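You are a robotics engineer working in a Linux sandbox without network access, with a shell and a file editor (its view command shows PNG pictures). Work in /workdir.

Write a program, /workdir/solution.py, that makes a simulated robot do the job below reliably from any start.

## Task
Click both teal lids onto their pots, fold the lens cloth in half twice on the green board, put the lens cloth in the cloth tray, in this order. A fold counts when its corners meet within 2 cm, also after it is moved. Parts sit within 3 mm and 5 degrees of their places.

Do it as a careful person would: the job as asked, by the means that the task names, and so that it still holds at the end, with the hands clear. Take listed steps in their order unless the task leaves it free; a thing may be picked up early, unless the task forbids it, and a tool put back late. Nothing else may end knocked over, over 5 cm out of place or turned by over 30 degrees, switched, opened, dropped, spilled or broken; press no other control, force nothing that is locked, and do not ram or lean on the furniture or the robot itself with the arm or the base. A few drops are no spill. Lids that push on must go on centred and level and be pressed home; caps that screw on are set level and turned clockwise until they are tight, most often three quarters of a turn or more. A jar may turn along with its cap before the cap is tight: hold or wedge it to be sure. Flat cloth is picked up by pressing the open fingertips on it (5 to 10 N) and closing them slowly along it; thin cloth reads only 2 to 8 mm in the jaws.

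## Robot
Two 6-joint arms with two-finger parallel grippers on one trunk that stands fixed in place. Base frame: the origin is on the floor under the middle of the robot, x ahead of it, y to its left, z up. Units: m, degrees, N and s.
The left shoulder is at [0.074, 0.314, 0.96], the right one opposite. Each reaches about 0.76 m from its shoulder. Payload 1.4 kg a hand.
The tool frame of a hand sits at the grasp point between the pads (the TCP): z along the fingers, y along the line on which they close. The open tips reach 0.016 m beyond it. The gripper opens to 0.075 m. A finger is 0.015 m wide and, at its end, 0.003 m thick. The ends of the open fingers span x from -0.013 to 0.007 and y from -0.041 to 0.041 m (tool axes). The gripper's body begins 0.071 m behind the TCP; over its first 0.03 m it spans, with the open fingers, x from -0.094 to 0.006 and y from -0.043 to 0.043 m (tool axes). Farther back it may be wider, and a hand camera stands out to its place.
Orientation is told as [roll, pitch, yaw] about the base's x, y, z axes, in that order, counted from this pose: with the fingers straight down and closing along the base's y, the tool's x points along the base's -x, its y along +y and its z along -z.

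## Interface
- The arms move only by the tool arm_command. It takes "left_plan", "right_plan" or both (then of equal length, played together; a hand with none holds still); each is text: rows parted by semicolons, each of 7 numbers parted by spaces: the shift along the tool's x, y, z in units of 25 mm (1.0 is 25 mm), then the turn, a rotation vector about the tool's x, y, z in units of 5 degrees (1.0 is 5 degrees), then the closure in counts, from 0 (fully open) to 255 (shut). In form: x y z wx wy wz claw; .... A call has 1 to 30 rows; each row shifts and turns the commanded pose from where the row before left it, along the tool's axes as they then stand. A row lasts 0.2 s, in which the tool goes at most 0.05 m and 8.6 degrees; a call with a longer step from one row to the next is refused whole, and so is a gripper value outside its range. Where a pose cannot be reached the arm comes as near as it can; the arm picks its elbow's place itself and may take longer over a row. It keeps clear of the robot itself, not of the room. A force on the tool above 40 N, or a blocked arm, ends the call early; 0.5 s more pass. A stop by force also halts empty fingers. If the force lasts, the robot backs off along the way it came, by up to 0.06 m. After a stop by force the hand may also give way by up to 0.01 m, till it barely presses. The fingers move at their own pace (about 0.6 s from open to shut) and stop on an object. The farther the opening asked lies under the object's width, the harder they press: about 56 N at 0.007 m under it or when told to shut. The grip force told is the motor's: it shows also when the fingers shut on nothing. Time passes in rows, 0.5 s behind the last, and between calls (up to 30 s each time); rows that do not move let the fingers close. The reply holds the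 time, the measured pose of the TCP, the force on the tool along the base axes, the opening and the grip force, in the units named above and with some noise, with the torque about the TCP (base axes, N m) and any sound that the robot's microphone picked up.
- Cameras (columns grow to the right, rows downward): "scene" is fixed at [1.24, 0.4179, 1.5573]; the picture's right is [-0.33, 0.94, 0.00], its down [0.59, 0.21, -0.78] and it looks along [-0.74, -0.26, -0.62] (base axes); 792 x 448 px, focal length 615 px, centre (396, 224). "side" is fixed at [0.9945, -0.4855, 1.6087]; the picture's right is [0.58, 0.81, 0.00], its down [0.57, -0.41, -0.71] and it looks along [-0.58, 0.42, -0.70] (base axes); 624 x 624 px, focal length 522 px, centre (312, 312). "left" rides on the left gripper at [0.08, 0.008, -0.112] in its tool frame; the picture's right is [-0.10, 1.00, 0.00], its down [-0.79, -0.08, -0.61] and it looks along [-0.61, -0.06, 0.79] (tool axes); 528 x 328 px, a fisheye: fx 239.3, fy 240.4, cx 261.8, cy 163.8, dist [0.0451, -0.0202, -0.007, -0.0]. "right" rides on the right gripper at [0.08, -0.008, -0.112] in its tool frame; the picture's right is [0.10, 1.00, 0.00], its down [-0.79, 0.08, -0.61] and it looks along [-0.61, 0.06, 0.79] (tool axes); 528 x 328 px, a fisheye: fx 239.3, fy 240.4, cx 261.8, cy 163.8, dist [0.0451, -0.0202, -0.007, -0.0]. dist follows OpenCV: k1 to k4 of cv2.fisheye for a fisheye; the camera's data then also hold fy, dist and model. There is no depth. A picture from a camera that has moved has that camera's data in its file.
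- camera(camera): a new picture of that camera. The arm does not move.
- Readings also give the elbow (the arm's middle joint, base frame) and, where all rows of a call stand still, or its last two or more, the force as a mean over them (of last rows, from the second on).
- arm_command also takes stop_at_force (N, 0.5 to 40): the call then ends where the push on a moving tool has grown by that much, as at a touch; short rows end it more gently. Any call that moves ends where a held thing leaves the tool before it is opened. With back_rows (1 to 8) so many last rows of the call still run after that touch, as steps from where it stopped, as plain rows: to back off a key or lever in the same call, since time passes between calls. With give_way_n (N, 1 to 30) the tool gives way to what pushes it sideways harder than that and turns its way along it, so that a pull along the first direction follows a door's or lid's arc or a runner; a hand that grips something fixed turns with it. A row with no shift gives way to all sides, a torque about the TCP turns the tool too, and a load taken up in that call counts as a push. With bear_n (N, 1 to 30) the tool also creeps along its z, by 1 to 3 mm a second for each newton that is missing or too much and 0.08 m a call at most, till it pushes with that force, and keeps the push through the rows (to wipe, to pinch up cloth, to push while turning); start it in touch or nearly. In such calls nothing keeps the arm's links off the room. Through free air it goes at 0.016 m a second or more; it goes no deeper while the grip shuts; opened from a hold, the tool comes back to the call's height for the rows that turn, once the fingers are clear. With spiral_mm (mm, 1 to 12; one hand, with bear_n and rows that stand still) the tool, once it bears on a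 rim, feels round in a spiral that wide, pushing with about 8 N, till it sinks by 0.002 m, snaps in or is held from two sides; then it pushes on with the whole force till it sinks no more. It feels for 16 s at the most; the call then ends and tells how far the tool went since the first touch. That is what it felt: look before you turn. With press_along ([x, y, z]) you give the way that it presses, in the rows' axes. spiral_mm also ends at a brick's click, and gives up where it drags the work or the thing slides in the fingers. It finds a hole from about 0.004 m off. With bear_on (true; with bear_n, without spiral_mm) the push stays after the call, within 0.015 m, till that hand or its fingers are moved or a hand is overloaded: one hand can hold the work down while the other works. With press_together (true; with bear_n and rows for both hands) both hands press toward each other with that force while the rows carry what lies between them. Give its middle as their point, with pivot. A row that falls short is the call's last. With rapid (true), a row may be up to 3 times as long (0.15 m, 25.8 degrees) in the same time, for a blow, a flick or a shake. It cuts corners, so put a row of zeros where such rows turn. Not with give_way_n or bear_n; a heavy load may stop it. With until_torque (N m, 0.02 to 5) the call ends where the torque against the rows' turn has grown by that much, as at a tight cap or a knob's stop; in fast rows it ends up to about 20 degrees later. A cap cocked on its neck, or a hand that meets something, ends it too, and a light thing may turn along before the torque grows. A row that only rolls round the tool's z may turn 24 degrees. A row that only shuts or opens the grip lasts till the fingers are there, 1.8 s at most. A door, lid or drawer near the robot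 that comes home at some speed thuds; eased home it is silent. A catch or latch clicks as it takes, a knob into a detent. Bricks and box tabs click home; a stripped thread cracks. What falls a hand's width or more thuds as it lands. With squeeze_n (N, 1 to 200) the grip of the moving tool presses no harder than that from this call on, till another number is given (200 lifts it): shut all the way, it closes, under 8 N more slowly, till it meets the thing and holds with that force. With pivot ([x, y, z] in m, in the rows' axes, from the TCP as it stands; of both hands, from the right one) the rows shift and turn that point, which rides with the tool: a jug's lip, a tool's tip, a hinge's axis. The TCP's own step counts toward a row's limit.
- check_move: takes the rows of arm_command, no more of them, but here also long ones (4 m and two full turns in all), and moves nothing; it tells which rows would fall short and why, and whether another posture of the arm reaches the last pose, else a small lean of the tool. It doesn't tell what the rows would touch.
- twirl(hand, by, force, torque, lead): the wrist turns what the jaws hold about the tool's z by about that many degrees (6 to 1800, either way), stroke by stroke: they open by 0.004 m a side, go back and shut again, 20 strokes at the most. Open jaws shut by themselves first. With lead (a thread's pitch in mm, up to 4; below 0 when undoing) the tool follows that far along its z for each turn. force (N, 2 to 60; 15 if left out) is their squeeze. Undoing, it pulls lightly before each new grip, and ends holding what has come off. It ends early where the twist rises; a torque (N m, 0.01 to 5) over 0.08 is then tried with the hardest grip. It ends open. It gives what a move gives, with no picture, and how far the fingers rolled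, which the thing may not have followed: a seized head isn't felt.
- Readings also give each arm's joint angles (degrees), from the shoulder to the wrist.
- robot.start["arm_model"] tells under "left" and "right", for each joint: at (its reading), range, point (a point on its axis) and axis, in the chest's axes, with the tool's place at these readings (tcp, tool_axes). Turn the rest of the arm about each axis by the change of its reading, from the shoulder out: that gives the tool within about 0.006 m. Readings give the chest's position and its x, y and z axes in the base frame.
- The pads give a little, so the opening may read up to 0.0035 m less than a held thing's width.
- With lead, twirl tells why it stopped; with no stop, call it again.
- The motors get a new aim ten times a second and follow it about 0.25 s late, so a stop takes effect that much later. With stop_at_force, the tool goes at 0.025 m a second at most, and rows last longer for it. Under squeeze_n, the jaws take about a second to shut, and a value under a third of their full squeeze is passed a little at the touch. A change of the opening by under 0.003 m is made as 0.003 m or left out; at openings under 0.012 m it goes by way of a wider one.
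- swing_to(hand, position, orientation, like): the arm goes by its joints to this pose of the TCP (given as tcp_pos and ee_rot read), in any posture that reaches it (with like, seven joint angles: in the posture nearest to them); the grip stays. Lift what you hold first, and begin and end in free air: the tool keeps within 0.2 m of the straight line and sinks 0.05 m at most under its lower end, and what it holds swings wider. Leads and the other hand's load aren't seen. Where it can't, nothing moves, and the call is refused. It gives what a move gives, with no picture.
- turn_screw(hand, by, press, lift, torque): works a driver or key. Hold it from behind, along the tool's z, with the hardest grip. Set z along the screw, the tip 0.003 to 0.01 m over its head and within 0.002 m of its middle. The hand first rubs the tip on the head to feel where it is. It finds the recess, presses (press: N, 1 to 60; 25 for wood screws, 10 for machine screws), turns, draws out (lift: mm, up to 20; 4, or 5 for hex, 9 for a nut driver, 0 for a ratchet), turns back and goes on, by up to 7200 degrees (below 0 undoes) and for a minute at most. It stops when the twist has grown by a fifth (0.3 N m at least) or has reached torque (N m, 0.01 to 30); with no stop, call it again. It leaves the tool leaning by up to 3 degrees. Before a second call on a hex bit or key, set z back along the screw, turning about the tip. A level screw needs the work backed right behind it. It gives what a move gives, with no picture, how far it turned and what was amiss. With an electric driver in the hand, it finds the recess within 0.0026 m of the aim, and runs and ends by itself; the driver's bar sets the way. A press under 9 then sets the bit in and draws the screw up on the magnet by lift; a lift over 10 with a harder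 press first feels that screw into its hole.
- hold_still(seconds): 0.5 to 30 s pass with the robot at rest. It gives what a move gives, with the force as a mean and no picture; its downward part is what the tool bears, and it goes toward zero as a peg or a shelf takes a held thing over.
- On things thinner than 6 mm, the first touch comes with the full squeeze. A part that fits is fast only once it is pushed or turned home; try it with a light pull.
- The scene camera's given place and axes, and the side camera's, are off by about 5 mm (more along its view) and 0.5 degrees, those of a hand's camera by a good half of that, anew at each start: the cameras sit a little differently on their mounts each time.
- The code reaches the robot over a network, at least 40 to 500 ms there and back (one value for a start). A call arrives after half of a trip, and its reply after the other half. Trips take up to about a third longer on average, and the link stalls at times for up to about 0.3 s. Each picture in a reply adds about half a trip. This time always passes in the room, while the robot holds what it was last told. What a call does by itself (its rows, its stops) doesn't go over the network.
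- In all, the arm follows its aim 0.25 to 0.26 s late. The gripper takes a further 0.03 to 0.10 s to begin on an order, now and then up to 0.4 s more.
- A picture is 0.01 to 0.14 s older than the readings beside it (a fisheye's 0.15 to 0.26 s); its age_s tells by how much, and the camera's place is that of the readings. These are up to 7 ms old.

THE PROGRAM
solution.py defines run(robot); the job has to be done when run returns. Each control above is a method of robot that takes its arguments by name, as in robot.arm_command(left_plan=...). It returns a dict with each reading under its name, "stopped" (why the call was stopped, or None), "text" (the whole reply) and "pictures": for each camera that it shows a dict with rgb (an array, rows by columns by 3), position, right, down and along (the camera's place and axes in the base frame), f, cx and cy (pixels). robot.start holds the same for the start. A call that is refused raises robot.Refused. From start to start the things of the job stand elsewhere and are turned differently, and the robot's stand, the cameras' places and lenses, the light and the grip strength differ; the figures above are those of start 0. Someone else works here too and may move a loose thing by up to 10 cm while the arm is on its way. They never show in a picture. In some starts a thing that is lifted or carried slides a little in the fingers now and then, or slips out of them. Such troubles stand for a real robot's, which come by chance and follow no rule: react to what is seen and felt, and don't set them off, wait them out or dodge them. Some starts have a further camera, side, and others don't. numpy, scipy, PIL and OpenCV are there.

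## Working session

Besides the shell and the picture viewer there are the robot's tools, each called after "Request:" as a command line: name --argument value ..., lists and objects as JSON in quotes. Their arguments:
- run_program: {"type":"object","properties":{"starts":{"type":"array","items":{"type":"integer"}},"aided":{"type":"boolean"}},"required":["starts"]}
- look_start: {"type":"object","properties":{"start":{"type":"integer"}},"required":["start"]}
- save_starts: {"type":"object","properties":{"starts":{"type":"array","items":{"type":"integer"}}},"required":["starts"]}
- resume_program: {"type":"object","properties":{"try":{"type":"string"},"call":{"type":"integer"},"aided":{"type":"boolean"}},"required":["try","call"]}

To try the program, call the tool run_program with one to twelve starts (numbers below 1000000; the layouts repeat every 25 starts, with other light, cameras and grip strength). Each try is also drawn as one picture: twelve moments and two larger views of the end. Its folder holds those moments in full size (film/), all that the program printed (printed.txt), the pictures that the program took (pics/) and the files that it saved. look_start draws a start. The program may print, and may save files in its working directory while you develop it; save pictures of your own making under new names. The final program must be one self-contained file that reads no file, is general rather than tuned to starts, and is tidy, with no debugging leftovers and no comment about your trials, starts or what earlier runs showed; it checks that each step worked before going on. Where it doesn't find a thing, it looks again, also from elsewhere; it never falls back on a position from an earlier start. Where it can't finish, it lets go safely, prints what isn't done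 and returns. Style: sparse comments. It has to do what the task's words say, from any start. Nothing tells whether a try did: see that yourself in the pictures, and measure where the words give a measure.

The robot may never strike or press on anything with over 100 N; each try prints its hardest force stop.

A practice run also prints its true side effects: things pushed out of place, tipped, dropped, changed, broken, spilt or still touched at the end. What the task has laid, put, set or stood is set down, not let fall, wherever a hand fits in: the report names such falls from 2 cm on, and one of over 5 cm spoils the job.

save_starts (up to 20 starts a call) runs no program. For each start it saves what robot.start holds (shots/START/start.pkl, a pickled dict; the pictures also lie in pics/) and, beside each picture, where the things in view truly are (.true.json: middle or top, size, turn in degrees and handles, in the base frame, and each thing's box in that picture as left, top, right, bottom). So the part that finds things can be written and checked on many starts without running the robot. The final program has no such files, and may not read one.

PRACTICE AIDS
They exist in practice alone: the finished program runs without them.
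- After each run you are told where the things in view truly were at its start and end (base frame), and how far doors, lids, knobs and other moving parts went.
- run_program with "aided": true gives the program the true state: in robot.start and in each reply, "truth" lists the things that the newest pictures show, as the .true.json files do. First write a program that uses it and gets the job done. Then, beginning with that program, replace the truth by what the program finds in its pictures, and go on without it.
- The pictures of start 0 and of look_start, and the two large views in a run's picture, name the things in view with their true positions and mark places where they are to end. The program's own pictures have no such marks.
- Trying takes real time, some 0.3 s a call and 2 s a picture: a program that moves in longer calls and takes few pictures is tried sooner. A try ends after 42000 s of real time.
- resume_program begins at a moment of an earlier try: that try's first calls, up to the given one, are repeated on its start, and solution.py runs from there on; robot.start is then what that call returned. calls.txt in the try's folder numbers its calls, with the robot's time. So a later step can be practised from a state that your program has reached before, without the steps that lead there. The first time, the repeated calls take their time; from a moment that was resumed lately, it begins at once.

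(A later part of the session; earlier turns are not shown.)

```bash
cd /workdir/dev; wc -l src/*.py; cat src/f_cloth.py
```

```text
   328 src/a_geo.py
   283 src/b_robot.py
    81 src/base0.py
   364 src/c_lids.py
   346 src/c_old3.py
    28 src/cam0.py
    95 src/d_old2.py
   121 src/d_old4.py
   126 src/d_see.py
    81 src/dbg.py
    60 src/dbg_old2.py
    10 src/e_a.py
     7 src/e_b.py
    10 src/e_c.py
    17 src/e_cal.py
     9 src/e_cal2.py
    15 src/e_d.py
     5 src/e_d2.py
     5 src/e_l.py
    19 src/e_l2.py
     3 src/e_p.py
   104 src/e_p0.py
   171 src/e_q.py
   220 src/e_q_old.py
     7 src/e_s.py
     8 src/e_t.py
   481 src/f_cloth.py
   181 src/f_old.py
   230 src/f_old2.py
   401 src/f_old3.py
   451 src/f_old4.py
   441 src/f_old5.py
   446 src/f_old6.py
   473 src/f_old7.py
   442 src/f_old8.py
   447 src/f_old9.py
   388 src/g_s.py
    17 src/g_t1.py
    26 src/g_u.py
    21 src/g_var.py
    47 src/x_util.py
  7015 total


# ---------------------------------------------------------------- handling the cloth

class Slip(Trouble):
    """The cloth is not held or does not lie as meant; another try may do better."""


def leaning(hand, p, yaw, tilt=0.0):
    """Pose with the fingertips at p and about that yaw and tilt, leaning outward no more than reach asks."""
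    out = heading(hand, p)
    R = aim(np.clip(wrap(yaw - out), -100, 100), tilt)
    poses = [with_tip_at(p, rot_z(out) @ rot_y(-lean) @ R) for lean in np.r_[0:100:2.5, 0:-40:-2.5]]
    return max(poses, key=lambda pose: min(leeway(hand, *pose), 4))


def touching(p, R):
    """Pose in which the lowest edge of the fingers' ends lies at p."""
    return p - R @ (TIP + vec(min(0.01, -R[2, 0] * 0.07), 0, 0)), R


def rolled(p, yaw, roll, tilt):
    """Pose of the left hand with the fingers leaning right of that yaw by roll, or by more if reach asks."""
    poses = [with_tip_at(p, rot_z(yaw) @ rot_x(-lean) @ aim(0, tilt)) for lean in np.arange(roll, 61, 2.5)]
    return max(poses, key=lambda pose: min(leeway("left", *pose), 3))


def least_tilt(hand, xy, yaw, least=0.0):
    for tilt in np.arange(least, 41, 2.5):
        if all(leeway(hand, *touching(at(xy, z), aim(yaw, tilt))) > 1 for z in (TABLE_Z, BOARD_Z + 0.03)):
            return tilt
    return np.inf


class Handling:
    """Pinches, carries and lays the cloth. A hand's pull is the bearing along which the cloth leaves it."""

    ROLL, TILT = 40, 36

    def __init__(self, arms, board, pots=()):
        self.arms, self.board, self.pots = arms, board, pots
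        self.attempt, self.chance = 0, np.random.default_rng(0)
        self.held = {}  # For each hand that holds, its yaw less its pull.
        self.shape = None

    def see(self, hand=None, near=None, level=None):
        """The outline in the scene camera's picture, and in one that a free hand takes from above."""
        arms = self.arms
        maps = [cloth_map(arms.look("scene"), self.board, level)]
        if hand:
            arms.swing({hand: overhead(arms, hand, at(Shape(maps).middle if near is None else near, BOARD_Z), 0.3)})
            maps.append(cloth_map(arms.look(hand), self.board, level))
        self.shape = Shape(maps)
        return self.shape

    def see_again(self, hand):
        return Shape([cloth_map(self.arms.look(hand), self.board)], self.shape)

    def spot(self, x, y, height):
        return at(self.board.place((x, y)), BOARD_Z + height)

    def holds(self, hand):
        return self.arms.width(hand) > 0.0005

    def check(self, stopped=None):
        if stopped or not all(self.holds(hand) for hand in self.held):
            raise Slip(stopped or "the cloth is not in the fingers")

    def toe(self, hand):
        p, R = self.arms.pose(hand)
        return p + R @ (TIP + vec(0.01, 0, 0))

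    def shut(self, hands, force):
        """Press the open fingertips on the cloth and close them slowly."""
        arms = self.arms
        for rows in (5, 1, 1):
            arms.press({hand: -force * UP for hand in hands}, pace=2)
            if not arms.grip({hand: 0.0 for hand in hands}, rows, squeeze_n=200):
                break
            arms.opening.update({hand: arms.width(hand) for hand in hands})
        arms.relax(*hands)

    def footing(self, shape, xy, yaw, width, margin):
        """The nearest place where both open fingertips come down on cloth and on one level, if there is one."""
        steps = np.mgrid[-8:9, -8:9].reshape(2, -1).T * 0.004
        for step in steps[np.argsort(norm(steps))]:
            toes = xy + step + np.outer((-1, 1), toward(yaw + 90)) * (width / 2 - 0.003)
            beyond = self.board.beyond(toes)
            if shape.depth(toes).min() > margin and (beyond.max() < -0.005 or beyond.min() > 0.008):
                return xy + step
        return None

    def level_grip(self, hand, xy, ridges, turn=0.0):
        """Place, yaw and tilt for level jaws that pinch up a ridge along one of these bearings and can then turn."""
        out = heading(hand, xy)
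        yaws = np.add.outer(ridges, np.arange(-180, 180, 7.5))
        costs = (2 * np.abs(wrap(yaws - np.c_[ridges], 180)) + np.maximum(np.abs(wrap(yaws + turn - out)) - 90, 0)
                 + np.abs(wrap(yaws - out)) / 20 + 5 * np.c_[:len(ridges)])
        grips = ((xy, wrap(yaw), least_tilt(hand, xy, yaw)) for yaw in yaws.ravel()[np.argsort(costs.ravel())])
        for grip in islice((grip for grip in grips if grip[2] < 45), 12):
            if self.arms.fits(hand, touching(at(xy, BOARD_Z), aim(*grip[1:]))):
                return grip
        return None

    def pinch(self, grips, marks, pulls, width=0.04):
        """grips hold for each hand the place, yaw and tilt of its jaws, and marks the corner that the place goes by."""
        arms, places = self.arms, {}
        if not all(grips.values()):
            raise Slip("the cloth is out of reach")

        def above(rise):
            return {hand: touching(at(places[hand], self.board.height(places[hand]) + rise), aim(yaw, tilt))
                    for hand, (_, yaw, tilt) in grips.items()}

        for force, margin, nudge, thickest in ((7, 0.002, 0, 0.005), (9, 0.005, 0.005, 0.005), (11, 0.009, -0.005, 0.02),
                                               (13, 0.013, 0, 0.02)):
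            self.check(arms.swing({hand: (*leaning(hand, at(xy, BOARD_Z + 0.08), yaw, tilt), width)
                                   for hand, (xy, yaw, tilt) in grips.items()}))
            for hand, (xy, yaw, _) in grips.items():
                shape = self.see_again(hand)
                shift = min((tip.place - marks[hand] for tip in shape.tips()), key=norm, default=np.ones(2))
                place = xy + shift * (norm(shift) < 0.03) + nudge * toward(yaw + 90)
                places[hand] = self.footing(shape, place, yaw, width, margin)
                if places[hand] is None:
                    raise Slip("the cloth is not where it was")
            self.check(arms.move({hand: [pose] for hand, pose in above(0.018).items()}, step=0.03, rest=1))
            arms.settle(above(0.015), 0.0015, 2)
            arms.move({hand: [pose] for hand, pose in above(0.003).items()}, step=0.008)
            self.shut(grips, force)
            offs = {h: mm(arms.pose(h)[0] - above(0)[h][0]) for h in grips}  # DEBUG
            arms.move({hand: [pose] for hand, pose in above(0.025).items()}, step=0.012, rest=1)
            for h in grips: log(self, 'pinch', h[0], 'yaw', round(grips[h][1]), 'tilt', grips[h][2], 'shift', mm(places[h] - grips[h][0]), 'off', offs[h], 'w', arms.width(h))  # DEBUG
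            # A thick bunch holds worse than a plain ridge.
            self.held.update({hand: yaw - pulls[hand] for hand, (_, yaw, _) in grips.items()
                              if 0.0009 < arms.width(hand) < thickest})
            grips = {hand: grip for hand, grip in grips.items() if hand not in self.held}
            if not grips:
                return
            arms.grip({hand: width for hand in grips}, 2)
        raise Slip("the cloth would not be pinched up")

    def pull(self, hand):
        return bearing(self.arms.aimed(hand)[1][:, 1]) - 90 - self.held[hand]

    def pose(self, hand, p, pull):
        return leaning(hand, p, pull + self.held[hand])

    def carry(self, paths, step=0.03, rest=0):
        """paths hold for each hand a list of the fingertips' places and pulls."""
        self.check(self.arms.move({hand: [self.pose(hand, *point) for point in path] for hand, path in paths.items()},
                                  step=step, rest=rest))

    def let_go(self, *hands, back=(0, 0), width=0.03):
        """Open, draw the fingers back and up out of the cloth, and park."""
        arms = self.arms
        arms.grip({hand: width for hand in hands}, 3)
        arms.move({hand: [(*self.pose(hand, arms.tip(hand) + at(back, rise), self.pull(hand)), opening)
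                          for rise, opening in ((0.015, width), (0.04, 0.045), (0.08, 0.045))]
                   for hand in hands}, step=0.025)
        for hand in hands:
            del self.held[hand]
        arms.park(*hands)

    def drape(self, hand, turn=0.0):
        """Hang the cloth from one hand and draw it out to the right over the board."""
        arms, depth, length = self.arms, -0.06, 0.43
        first = np.clip(0.14 - 0.5 * self.board.centre[1], 0.14, 0.23)
        last = first - length - 0.05 if hand == "right" else -0.12
        here, yaw = arms.tip(hand), self.pull(hand) + self.held[hand]
        start = self.spot(depth, first, length + 0.06)
        arms.go(hand, *(leaning(hand, at(here + (start - here) * t, max(z, here[2])), yaw)
                        for t, z in ((0, 0.88), (0.15, 1.05), (0.4, start[2]))), step=0.03)
        yaw = np.clip(wrap(self.board.yaw + 90 + self.held[hand] + turn), -45, 70 if hand == "right" else 20)
        arms.swing({hand: leaning(hand, start, yaw)}, rest=3)
        path = [self.spot(depth, first + y * (last - first), 0.02 + z * length)
                for y, z in ((0, 1), (0.15, 0.88), (0.4, 0.7), (0.6, 0.48), (0.8, 0.25), (1, 0))]
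        return arms.go(hand, *(leaning(hand, p, yaw) for p in path), step=0.03, rest=1)

    def set_down(self):
        """Lay whatever is still held on the board, and clear the hands."""
        arms = self.arms
        self.held = {hand: self.held.get(hand, 0.0) for hand in HANDS if arms.opening[hand] == 0 and self.holds(hand)}
        for hand in HANDS:
            if hand not in self.held:
                p, R = arms.aimed(hand)
                arms.go(hand, (p, R, 0.03), (at(p, max(p[2], 0.87)), R))
                arms.park(hand)
        if len(self.held) == 1:
            self.drape(*self.held)
        if self.held:
            arms.move({hand: [self.pose(hand, at(arms.tip(hand), BOARD_Z + 0.015), self.pull(hand))]
                       for hand in self.held}, step=0.02)
            self.let_go(*self.held)

    def carry_both(self, path, span, **options):
        """path holds the places midway between the hands, and the bearings from the right one to the left."""
        self.carry({hand: [(p + sense * at(toward(line), 0) * span / 2, line + 90 + 90 * sense) for p, line in path]
                    for hand, sense in zip(HANDS, (1, -1))}, **options)

    def lift(self, length, span, depth, aside):
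        left, right = self.arms.tip("left"), self.arms.tip("right")
        middle, way, yaw = (left + right) / 2, bearing(left - right), self.board.yaw + 90
        self.carry_both([(middle + 0.25 * length * UP, way), (middle + 0.75 * length * UP, way + 0.3 * wrap(yaw - way)),
                         (self.spot(depth, aside, length + 0.04), yaw)], span)

    def stretch(self):
        """Draw the hands apart till the taut cloth holds them back; that opens folds that its weight does not."""
        arms, first, asked = self.arms, self.span(), 0.0
        apart, spans = at(toward(self.board.yaw + 90), 0) / 2, [mm(first)]
        while first + asked - self.span() < 0.02 and self.span() < 0.385:
            self.check(arms.shift({"left": 0.016 * apart, "right": -0.016 * apart}))
            asked += 0.016
            spans.append(mm(self.span()))  # DEBUG
        back = first + asked - self.span() - 0.004
        log(self, 'stretch', spans)  # DEBUG
        span = self.span()
        self.check(arms.shift({"left": -back * apart, "right": back * apart}))
        return span

    def lay(self, length, end, span, aside):
        """Trail the hanging cloth over the board toward the robot, till the hands are at that depth."""
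        height, yaw = length + 0.03, self.board.yaw + 90
        far = min(end + 1.3 * height, 0.17)
        self.carry_both([(self.spot(far, aside, height), yaw)], span, rest=3)
        note(self, 'hung', 'span', mm(span), mm(self.span()))  # DEBUG
        self.carry_both([(self.spot(far + (end - far) * t, aside, height + (0.01 - height) * t), yaw)
                         for t in (0.25, 0.5, 0.75, 1)], span, rest=1)

    def span(self):
        return norm(self.arms.tip("left") - self.arms.tip("right"))

    def take_faces(self, x, width):
        """Bring one finger under what juts over the board's left edge, and close the other on top of it."""
        arms, hand = self.arms, "left"

        def pose(out, z, opening=width):
            p = at(self.board.place((x, BOARD_HALF[1] + out)), TABLE_Z + z)
            R = rolled(p, self.board.yaw, self.ROLL, self.TILT)[1]
            return (*touching(p - R[:, 1] * opening / 2, R), opening)

        self.check(arms.swing({hand: pose(0.028, 0.11)}) or arms.go(hand, pose(0.028, 0.02), rest=1))
        arms.settle({hand: pose(0.028, 0.015)}, 0.001, 2)
        arms.go(hand, pose(0.028, 0.003), step=0.006)
        arms.press({hand: -2 * UP})
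        z = (arms.pose(hand)[0] - pose(0.028, 0)[0])[2] + 0.001
        arms.relax(hand)
        arms.go(hand, pose(0.028, z), pose(0.001, z), step=0.008, rest=1)
        arms.settle({hand: pose(0, z)}, 0.001, 2)
        off = mm(arms.pose(hand)[0] - pose(0, z)[0]); arms.look(hand); arms.look('scene')  # DEBUG
        arms.go(hand, pose(0, z + 0.013), pose(-0.005, z + 0.016, 0.6 * width), pose(-0.008, z + 0.017, 0.012),
                pose(-0.008, z + 0.017, 0), step=0.005, rest=3)
        arms.grip({hand: 0.0}, squeeze_n=200)
        log(self, 'faces z', mm(z), off, 'w', arms.width(hand)); arms.look(hand)  # DEBUG
        if not self.holds(hand):
            raise Slip("the fingers did not get under the cloth")
        self.held[hand] = 0.0


class Cloth(Handling):
    """Spreads the cloth, folds it twice and lays it in the tray; what goes wrong is begun anew."""

    NEAREST_X, OVERHANG, INSET = 0.335, 0.011, 0.06

    def run(self, tries=12):
        for self.attempt in range(tries):
            try:
                self.spread()
                self.halve()
                self.quarter()
                self.put_away()
                return
            except Slip as slip:
                note(self, 'SLIP', slip)  # DEBUG
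                self.set_down()
                if self.arms.robot.t > LIMIT: return  # DEBUG
        raise Trouble("the cloth would not fold neatly")

    # ------------------------------------------------------------ spreading

    def corner_grip(self, hand, tip):
        """A ridge along one of its edges leaves a corner smooth."""
        sense, pull = 1 if hand == "left" else -1, self.pull_at(hand, tip)
        return self.level_grip(hand, tip.place + 0.033 * tip.inward, bearing(tip.inward) + vec(45, -45) * sense,
                               self.board.yaw - 90 * sense - pull)

    def pull_at(self, hand, tip):
        return bearing(self.arms.tip(OTHER[hand])[:2] - tip.place if self.held else tip.inward)

    def pinch_corner(self, hand, tip, grip=None):
        pull, other = self.pull_at(hand, tip), OTHER[hand]
        self.pinch({hand: grip or self.corner_grip(hand, tip)}, {hand: tip.place}, {hand: pull})
        if other in self.held:
            self.held[other] += self.pull(other) - (pull + 180)

    def trail(self):
        """Draw the cloth out from the right hand, and take the corner that trails with the left."""
        arms = self.arms
        for turn, least in ((0, 62), (-45, 40), (-90, 40)):
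            self.check(self.drape("right", turn))
            tip = self.see("left", self.board.place((-0.06, 0.04))).farthest(self.board.yaw + 90)
            note(self, 'trail', tipinfo(self, tip, 'right'))  # DEBUG
            place = tip.place + 0.033 * tip.inward
            if tip.angle > least and norm(place - arms.tip("right")[:2]) > 0.22 and self.board.local(place)[0] > -0.145:
                grip = self.corner_grip("left", tip)
                if grip:
                    return self.pinch_corner("left", tip, grip)
            arms.park("left")
        raise Slip("no corner came out")

    def next_corner(self, hand):
        """Take a corner that hung low, and so lies far, while the other hand keeps its hold."""
        sense, other = 1 if hand == "left" else -1, self.arms.tip(OTHER[hand])[:2]
        way = toward(self.board.yaw + 25 * sense)
        for tip in sorted(self.shape.tips(), key=lambda tip: abs(tip.angle - 90) / 1000 - tip.place @ way):
            gap = tip.place + 0.033 * tip.inward - other
            if norm(gap) > 0.19 and sense * gap[1] > 0.02 and self.board.local(tip.place)[0] > -0.12:
                grip = self.corner_grip(hand, tip)
                if grip:
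                    note(self, 'triangle', hand, tipinfo(self, tip, OTHER[hand]))  # DEBUG
                    return self.pinch_corner(hand, tip, grip)
        raise Slip("no further corner is in reach")

    def first_tip(self, hand):
        """A square corner near the robot, if there is one; a new try may begin elsewhere."""
        def cost(tip):
            place = tip.place + 0.033 * tip.inward
            return (norm(tip.place) + max(abs(tip.angle - 90) - 15, 0) / 100 + self.chance.uniform(0, 0.2) * bool(self.attempt)
                    + 10 * max(-0.16 - self.board.local(place)[0], 0) * bool(self.attempt)
                    + 10 * max(norm(place - BASE[hand][:2]) - 0.58, 0) + sum(norm(place - pot) < 0.08 for pot in self.pots))

        return min(self.see(hand).tips() + [self.shape.farthest(180)], key=cost)

    def far_corners(self):
        corners = [self.shape.farthest(self.board.yaw + sense * 45) for sense in (1, -1)]
        square = all(abs(tip.angle - 90) < 20 for tip in corners) and self.shape.area > 0.68 * SIDE ** 2
        note(self, 'flat', 'area', round(self.shape.area / SIDE ** 2, 2), 'across', mm(norm(corners[0].place - corners[1].place)), *[tipinfo(self, t) for t in corners])  # DEBUG
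        return corners if square and abs(norm(corners[0].place - corners[1].place) - SIDE) < 0.016 else None

    def spread(self):
        """Each hanging brings out a further corner, till the hands hold two that are neighbours."""
        if self.board.local(self.see().middle)[1] > 0.15:
            self.pinch_corner("left", self.first_tip("left"))
            self.set_down()
        tip = self.first_tip("right")
        note(self, 'first', tipinfo(self, tip))  # DEBUG
        self.pinch_corner("right", tip)
        self.trail()
        aside = np.clip(-0.09 - self.board.centre[1], -0.07, -0.01)
        for hand in ("right", "left") * 3:
            self.lift(0.28, self.span(), 0, aside)
            span = self.stretch()
            self.lay(*((0.21, -0.16, span, aside) if span > 0.33 else (0.29, -0.175, span, 0)))
            self.let_go(hand)
            self.see(hand, self.board.place((0.02, 0.07 if hand == "left" else -0.07)))
            if self.far_corners():
                return self.let_go(OTHER[hand])
            self.next_corner(hand)
        raise Slip("the cloth did not spread flat")

    # ------------------------------------------------------------ folding

    def lane(self):
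        """The depth at which the middle of the folded cloth passes in front of the pots' holder."""
        a, b = self.board.local(np.array(self.pots))
        return min((a + b)[0] / 2 - np.abs(unit(a - b)) @ (0.07, 0.03) - SIDE / 4 - 0.008, -0.075)

    def halve(self):
        """Hang the flat cloth from the middles of its sides and lay it down doubled."""
        shape, corners, middles = self.see("right"), self.far_corners(), {}
        self.arms.park("right")
        if not corners:
            raise Slip("the cloth did not spread flat")
        corners = dict(zip(HANDS, corners))
        for (hand, tip), sense in zip(corners.items(), (1, -1)):
            rim = [shape.along(tip.index, sense * length) for length in np.arange(0.1, 0.3, TOP.cell)]
            middles[hand] = min(rim, key=lambda p: abs(norm(p - tip.place) - SIDE / 2))
        line = middles["left"] - middles["right"]
        way = bearing(line)
        self.pinch({hand: self.level_grip(hand, middles[hand] - sense * 0.023 * unit(line), [way], self.board.yaw + 90 - way)
                    for hand, sense in zip(HANDS, (1, -1))}, {hand: tip.place for hand, tip in corners.items()},
                   {"left": way + 180, "right": way}, 0.045)
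        span, depth = self.span() + 0.008, max(self.NEAREST_X - self.board.centre[0], self.lane() - SIDE / 4 + 0.015, -0.175)
        aside = BOARD_HALF[1] + self.OVERHANG - SIDE / 2
        for _ in range(3):
            self.lift(0.14, span, depth + 0.11, aside)
            self.lay(0.14, depth, span, aside)
            box = Box(self.see(level=PILE_Z).rim, self.board.yaw)
            excess = self.board.local(box.centre)[1] + SIDE / 2 - BOARD_HALF[1] - self.OVERHANG
            note(self, 'layed', 'excess', mm(excess), boxinfo(self, box))  # DEBUG
            if abs(excess) < 0.003:
                break
            aside -= np.clip(excess, -0.015, 0.015)
        self.let_go(*HANDS, back=-0.04 * toward(self.board.yaw), width=0.018)

    def jutting(self, box):
        """Depth of the middle of a box's left end, and how far that juts over the board's edge."""
        x, y = self.board.local(box.place((0, box.half[1])))
        return x, y - BOARD_HALF[1]

    def quarter(self):
        """Take the doubled cloth's left end, draw it out till its middle juts over the edge, and turn it back."""
        arms, hand, board = self.arms, "left", self.board
        box = Box(self.see(hand, level=PILE_Z).rim, board.yaw)
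        x, jut = self.jutting(box)
        note(self, 'half', boxinfo(self, box), 'jut', mm(jut))  # DEBUG
        if np.abs(2 * box.half - (SIDE / 2, SIDE)).max() > 0.018 or box.ragged > 0.012:
            raise Slip("the first fold is uneven")
        self.take_faces(x + box.half[0] - self.INSET, 0.03)
        half, (aside, reach) = box.half[1], box.local(arms.tip(hand))
        outward, lane = at(toward(board.yaw + 90), 0), min(self.lane(), x) + aside
        tip = self.spot(lane, BOARD_HALF[1] + 0.09, 0.018)
        self.check(arms.go(hand, rolled(self.spot(lane, BOARD_HALF[1] + 0.005, 0.02), board.yaw, self.ROLL, self.TILT), step=0.012))
        for part in (0.9, 1, 1):
            self.check(arms.go(hand, rolled(tip, board.yaw, self.ROLL, self.TILT), step=0.02, rest=1))
            arms.settle({hand: rolled(tip, board.yaw, self.ROLL, self.TILT)}, 0.002, 1)
            rim = self.see(level=PILE_Z).rim
            box = Box(rim[board.local(rim)[:, 1] < BOARD_HALF[1] - 0.06], board.yaw)
            end = box.place((0, -box.half[1]))
            draw = BOARD_HALF[1] + self.OVERHANG + 0.002 - SIDE / 2 - board.local(end)[1]
            note(self, 'drawn', mm(board.local(end)), round(box.yaw - board.yaw), mm(2 * box.half[0]), mm(box.ragged), 'tip', mm(board.local(arms.tip(hand))))  # DEBUG
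            if draw < 0.003:
                break
            tip = tip + part * draw * outward
        fold = Board(end + half * toward(box.yaw + 90), box.yaw)
        log(self, 'reaches', mm((aside, reach)), mm(fold.local(arms.tip(hand))), 'half', mm(half))  # DEBUG
        self.flip(fold, aside, fold.local(arms.tip(hand))[1] - 0.005)

    def flip(self, fold, aside, reach):
        arms, hand = self.arms, "left"
        path = [rolled(at(fold.place((aside, -y * reach)), BOARD_Z + z * reach), fold.yaw, roll, self.TILT) for y, z, roll in (
            (-0.84, 0.27, 20), (-0.55, 0.45, -3), (-0.22, 0.7, -12), (0.08, 0.85, -15),
            (0.38, 0.8, -20), (0.63, 0.6, -22), (0.85, 0.35, -25), (1, 0.15, -25))]
        self.check(arms.go(hand, *path, step=0.02, rest=1))
        arms.settle({hand: path[-1]}, 0.002, 2)
        note(self, 'laid', 'off', mm(fold.local(arms.tip(hand)) - (aside, -reach)), 'reach', mm(reach), 'roll', round(np.degrees(np.arcsin(path[-1][1][2, 1]))) * -1, cams=('scene', hand))  # DEBUG
        p, R = arms.aimed(hand)
        arms.follow({hand: [(p - at(toward(fold.yaw + 90), -abs(R[2, 1])) * w / 2, R, w) for w in (0.01, 0.02, 0.03)]})
        del self.held[hand]
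        arms.go(hand, (arms.aimed(hand)[0] - 0.04 * R[:, 2], R), rolled(arms.tip(hand) + 0.09 * UP, fold.yaw, 10, self.TILT), step=0.015)
        box = Box(self.see(hand, level=PILE_Z).rim, self.board.yaw); note(self, 'quarter', boxinfo(self, box), 'jut', mm(self.jutting(box)[1]))  # DEBUG
        arms.park(hand)

    # ------------------------------------------------------------ putting away

    def take_packet(self):
        box = Box(self.see("left", level=PILE_Z).rim, self.board.yaw)
        x, jut = self.jutting(box)
        note(self, 'quarter', boxinfo(self, box), 'jut', mm(jut))  # DEBUG
        if np.abs(2 * box.half - SIDE / 2).max() > 0.018 or box.ragged > 0.01:
            raise Slip("the second fold is uneven")
        self.take_faces(x - 0.008, 0.045)

    def drag_in(self, tray):
        """Draw the cloth flat past the pots and over the rim; hung up, it would curl and fan out."""
        arms, hand, board = self.arms, "left", self.board
        x = board.local(arms.tip(hand))[0]
        lane = min(x, self.lane() - 0.008)
        legs = [[(self.spot((x + lane) / 2, 0.19, 0.03), board.yaw + 15), (self.spot(lane, 0.23, 0.03), board.yaw + 10), (self.spot(lane, 0.3, 0.035), board.yaw)],
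                [(at(tray.place((0, -0.12)), tray.floor + 0.05), tray.yaw), (at(tray.place((0, -0.04)), tray.floor + 0.045), tray.yaw)],
                [(at(tray.place((0, 0.04)), tray.floor + 0.035), tray.yaw), (at(tray.place((0, 0.075)), tray.floor + 0.025), tray.yaw)]]
        for leg, roll in zip(legs, (40, 40, 30)):
            self.check(arms.go(hand, *(rolled(p, yaw, roll, self.TILT) for p, yaw in leg), step=0.02, rest=1))
            arms.settle({hand: rolled(*leg[-1], roll, self.TILT)}, 0.003, 2)
            note(self, 'hang')  # DEBUG
        note(self, 'laid', mm(tray.local(arms.tip(hand))), cams=[hand])  # DEBUG
        arms.grip({hand: 0.014}, 3)
        del self.held[hand]
        p, R = arms.aimed(hand)
        arms.go(hand, (p - 0.03 * R[:, 2], R), (p - 0.04 * R[:, 2] + 0.06 * UP, R), step=0.012)

    def put_away(self):
        arms = self.arms
        tray = search(arms, "left", LEFT_PLACES[::-1], find_tray, "the cloth tray")
        self.take_packet()
        self.drag_in(tray)
        self.report(tray)  # DEBUG

    def report(self, tray):  # DEBUG
        arms = self.arms; box = Box(self.see("left", tray.centre).rim, tray.yaw)  # DEBUG
        note(self, 'tray', boxinfo(self, box), 'in tray', mm(tray.local(box.centre)), 'truly', mm(tray.local(cloth_truth(arms.robot)['centre'])))  # DEBUG
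        arms.park("left")  # DEBUG
```

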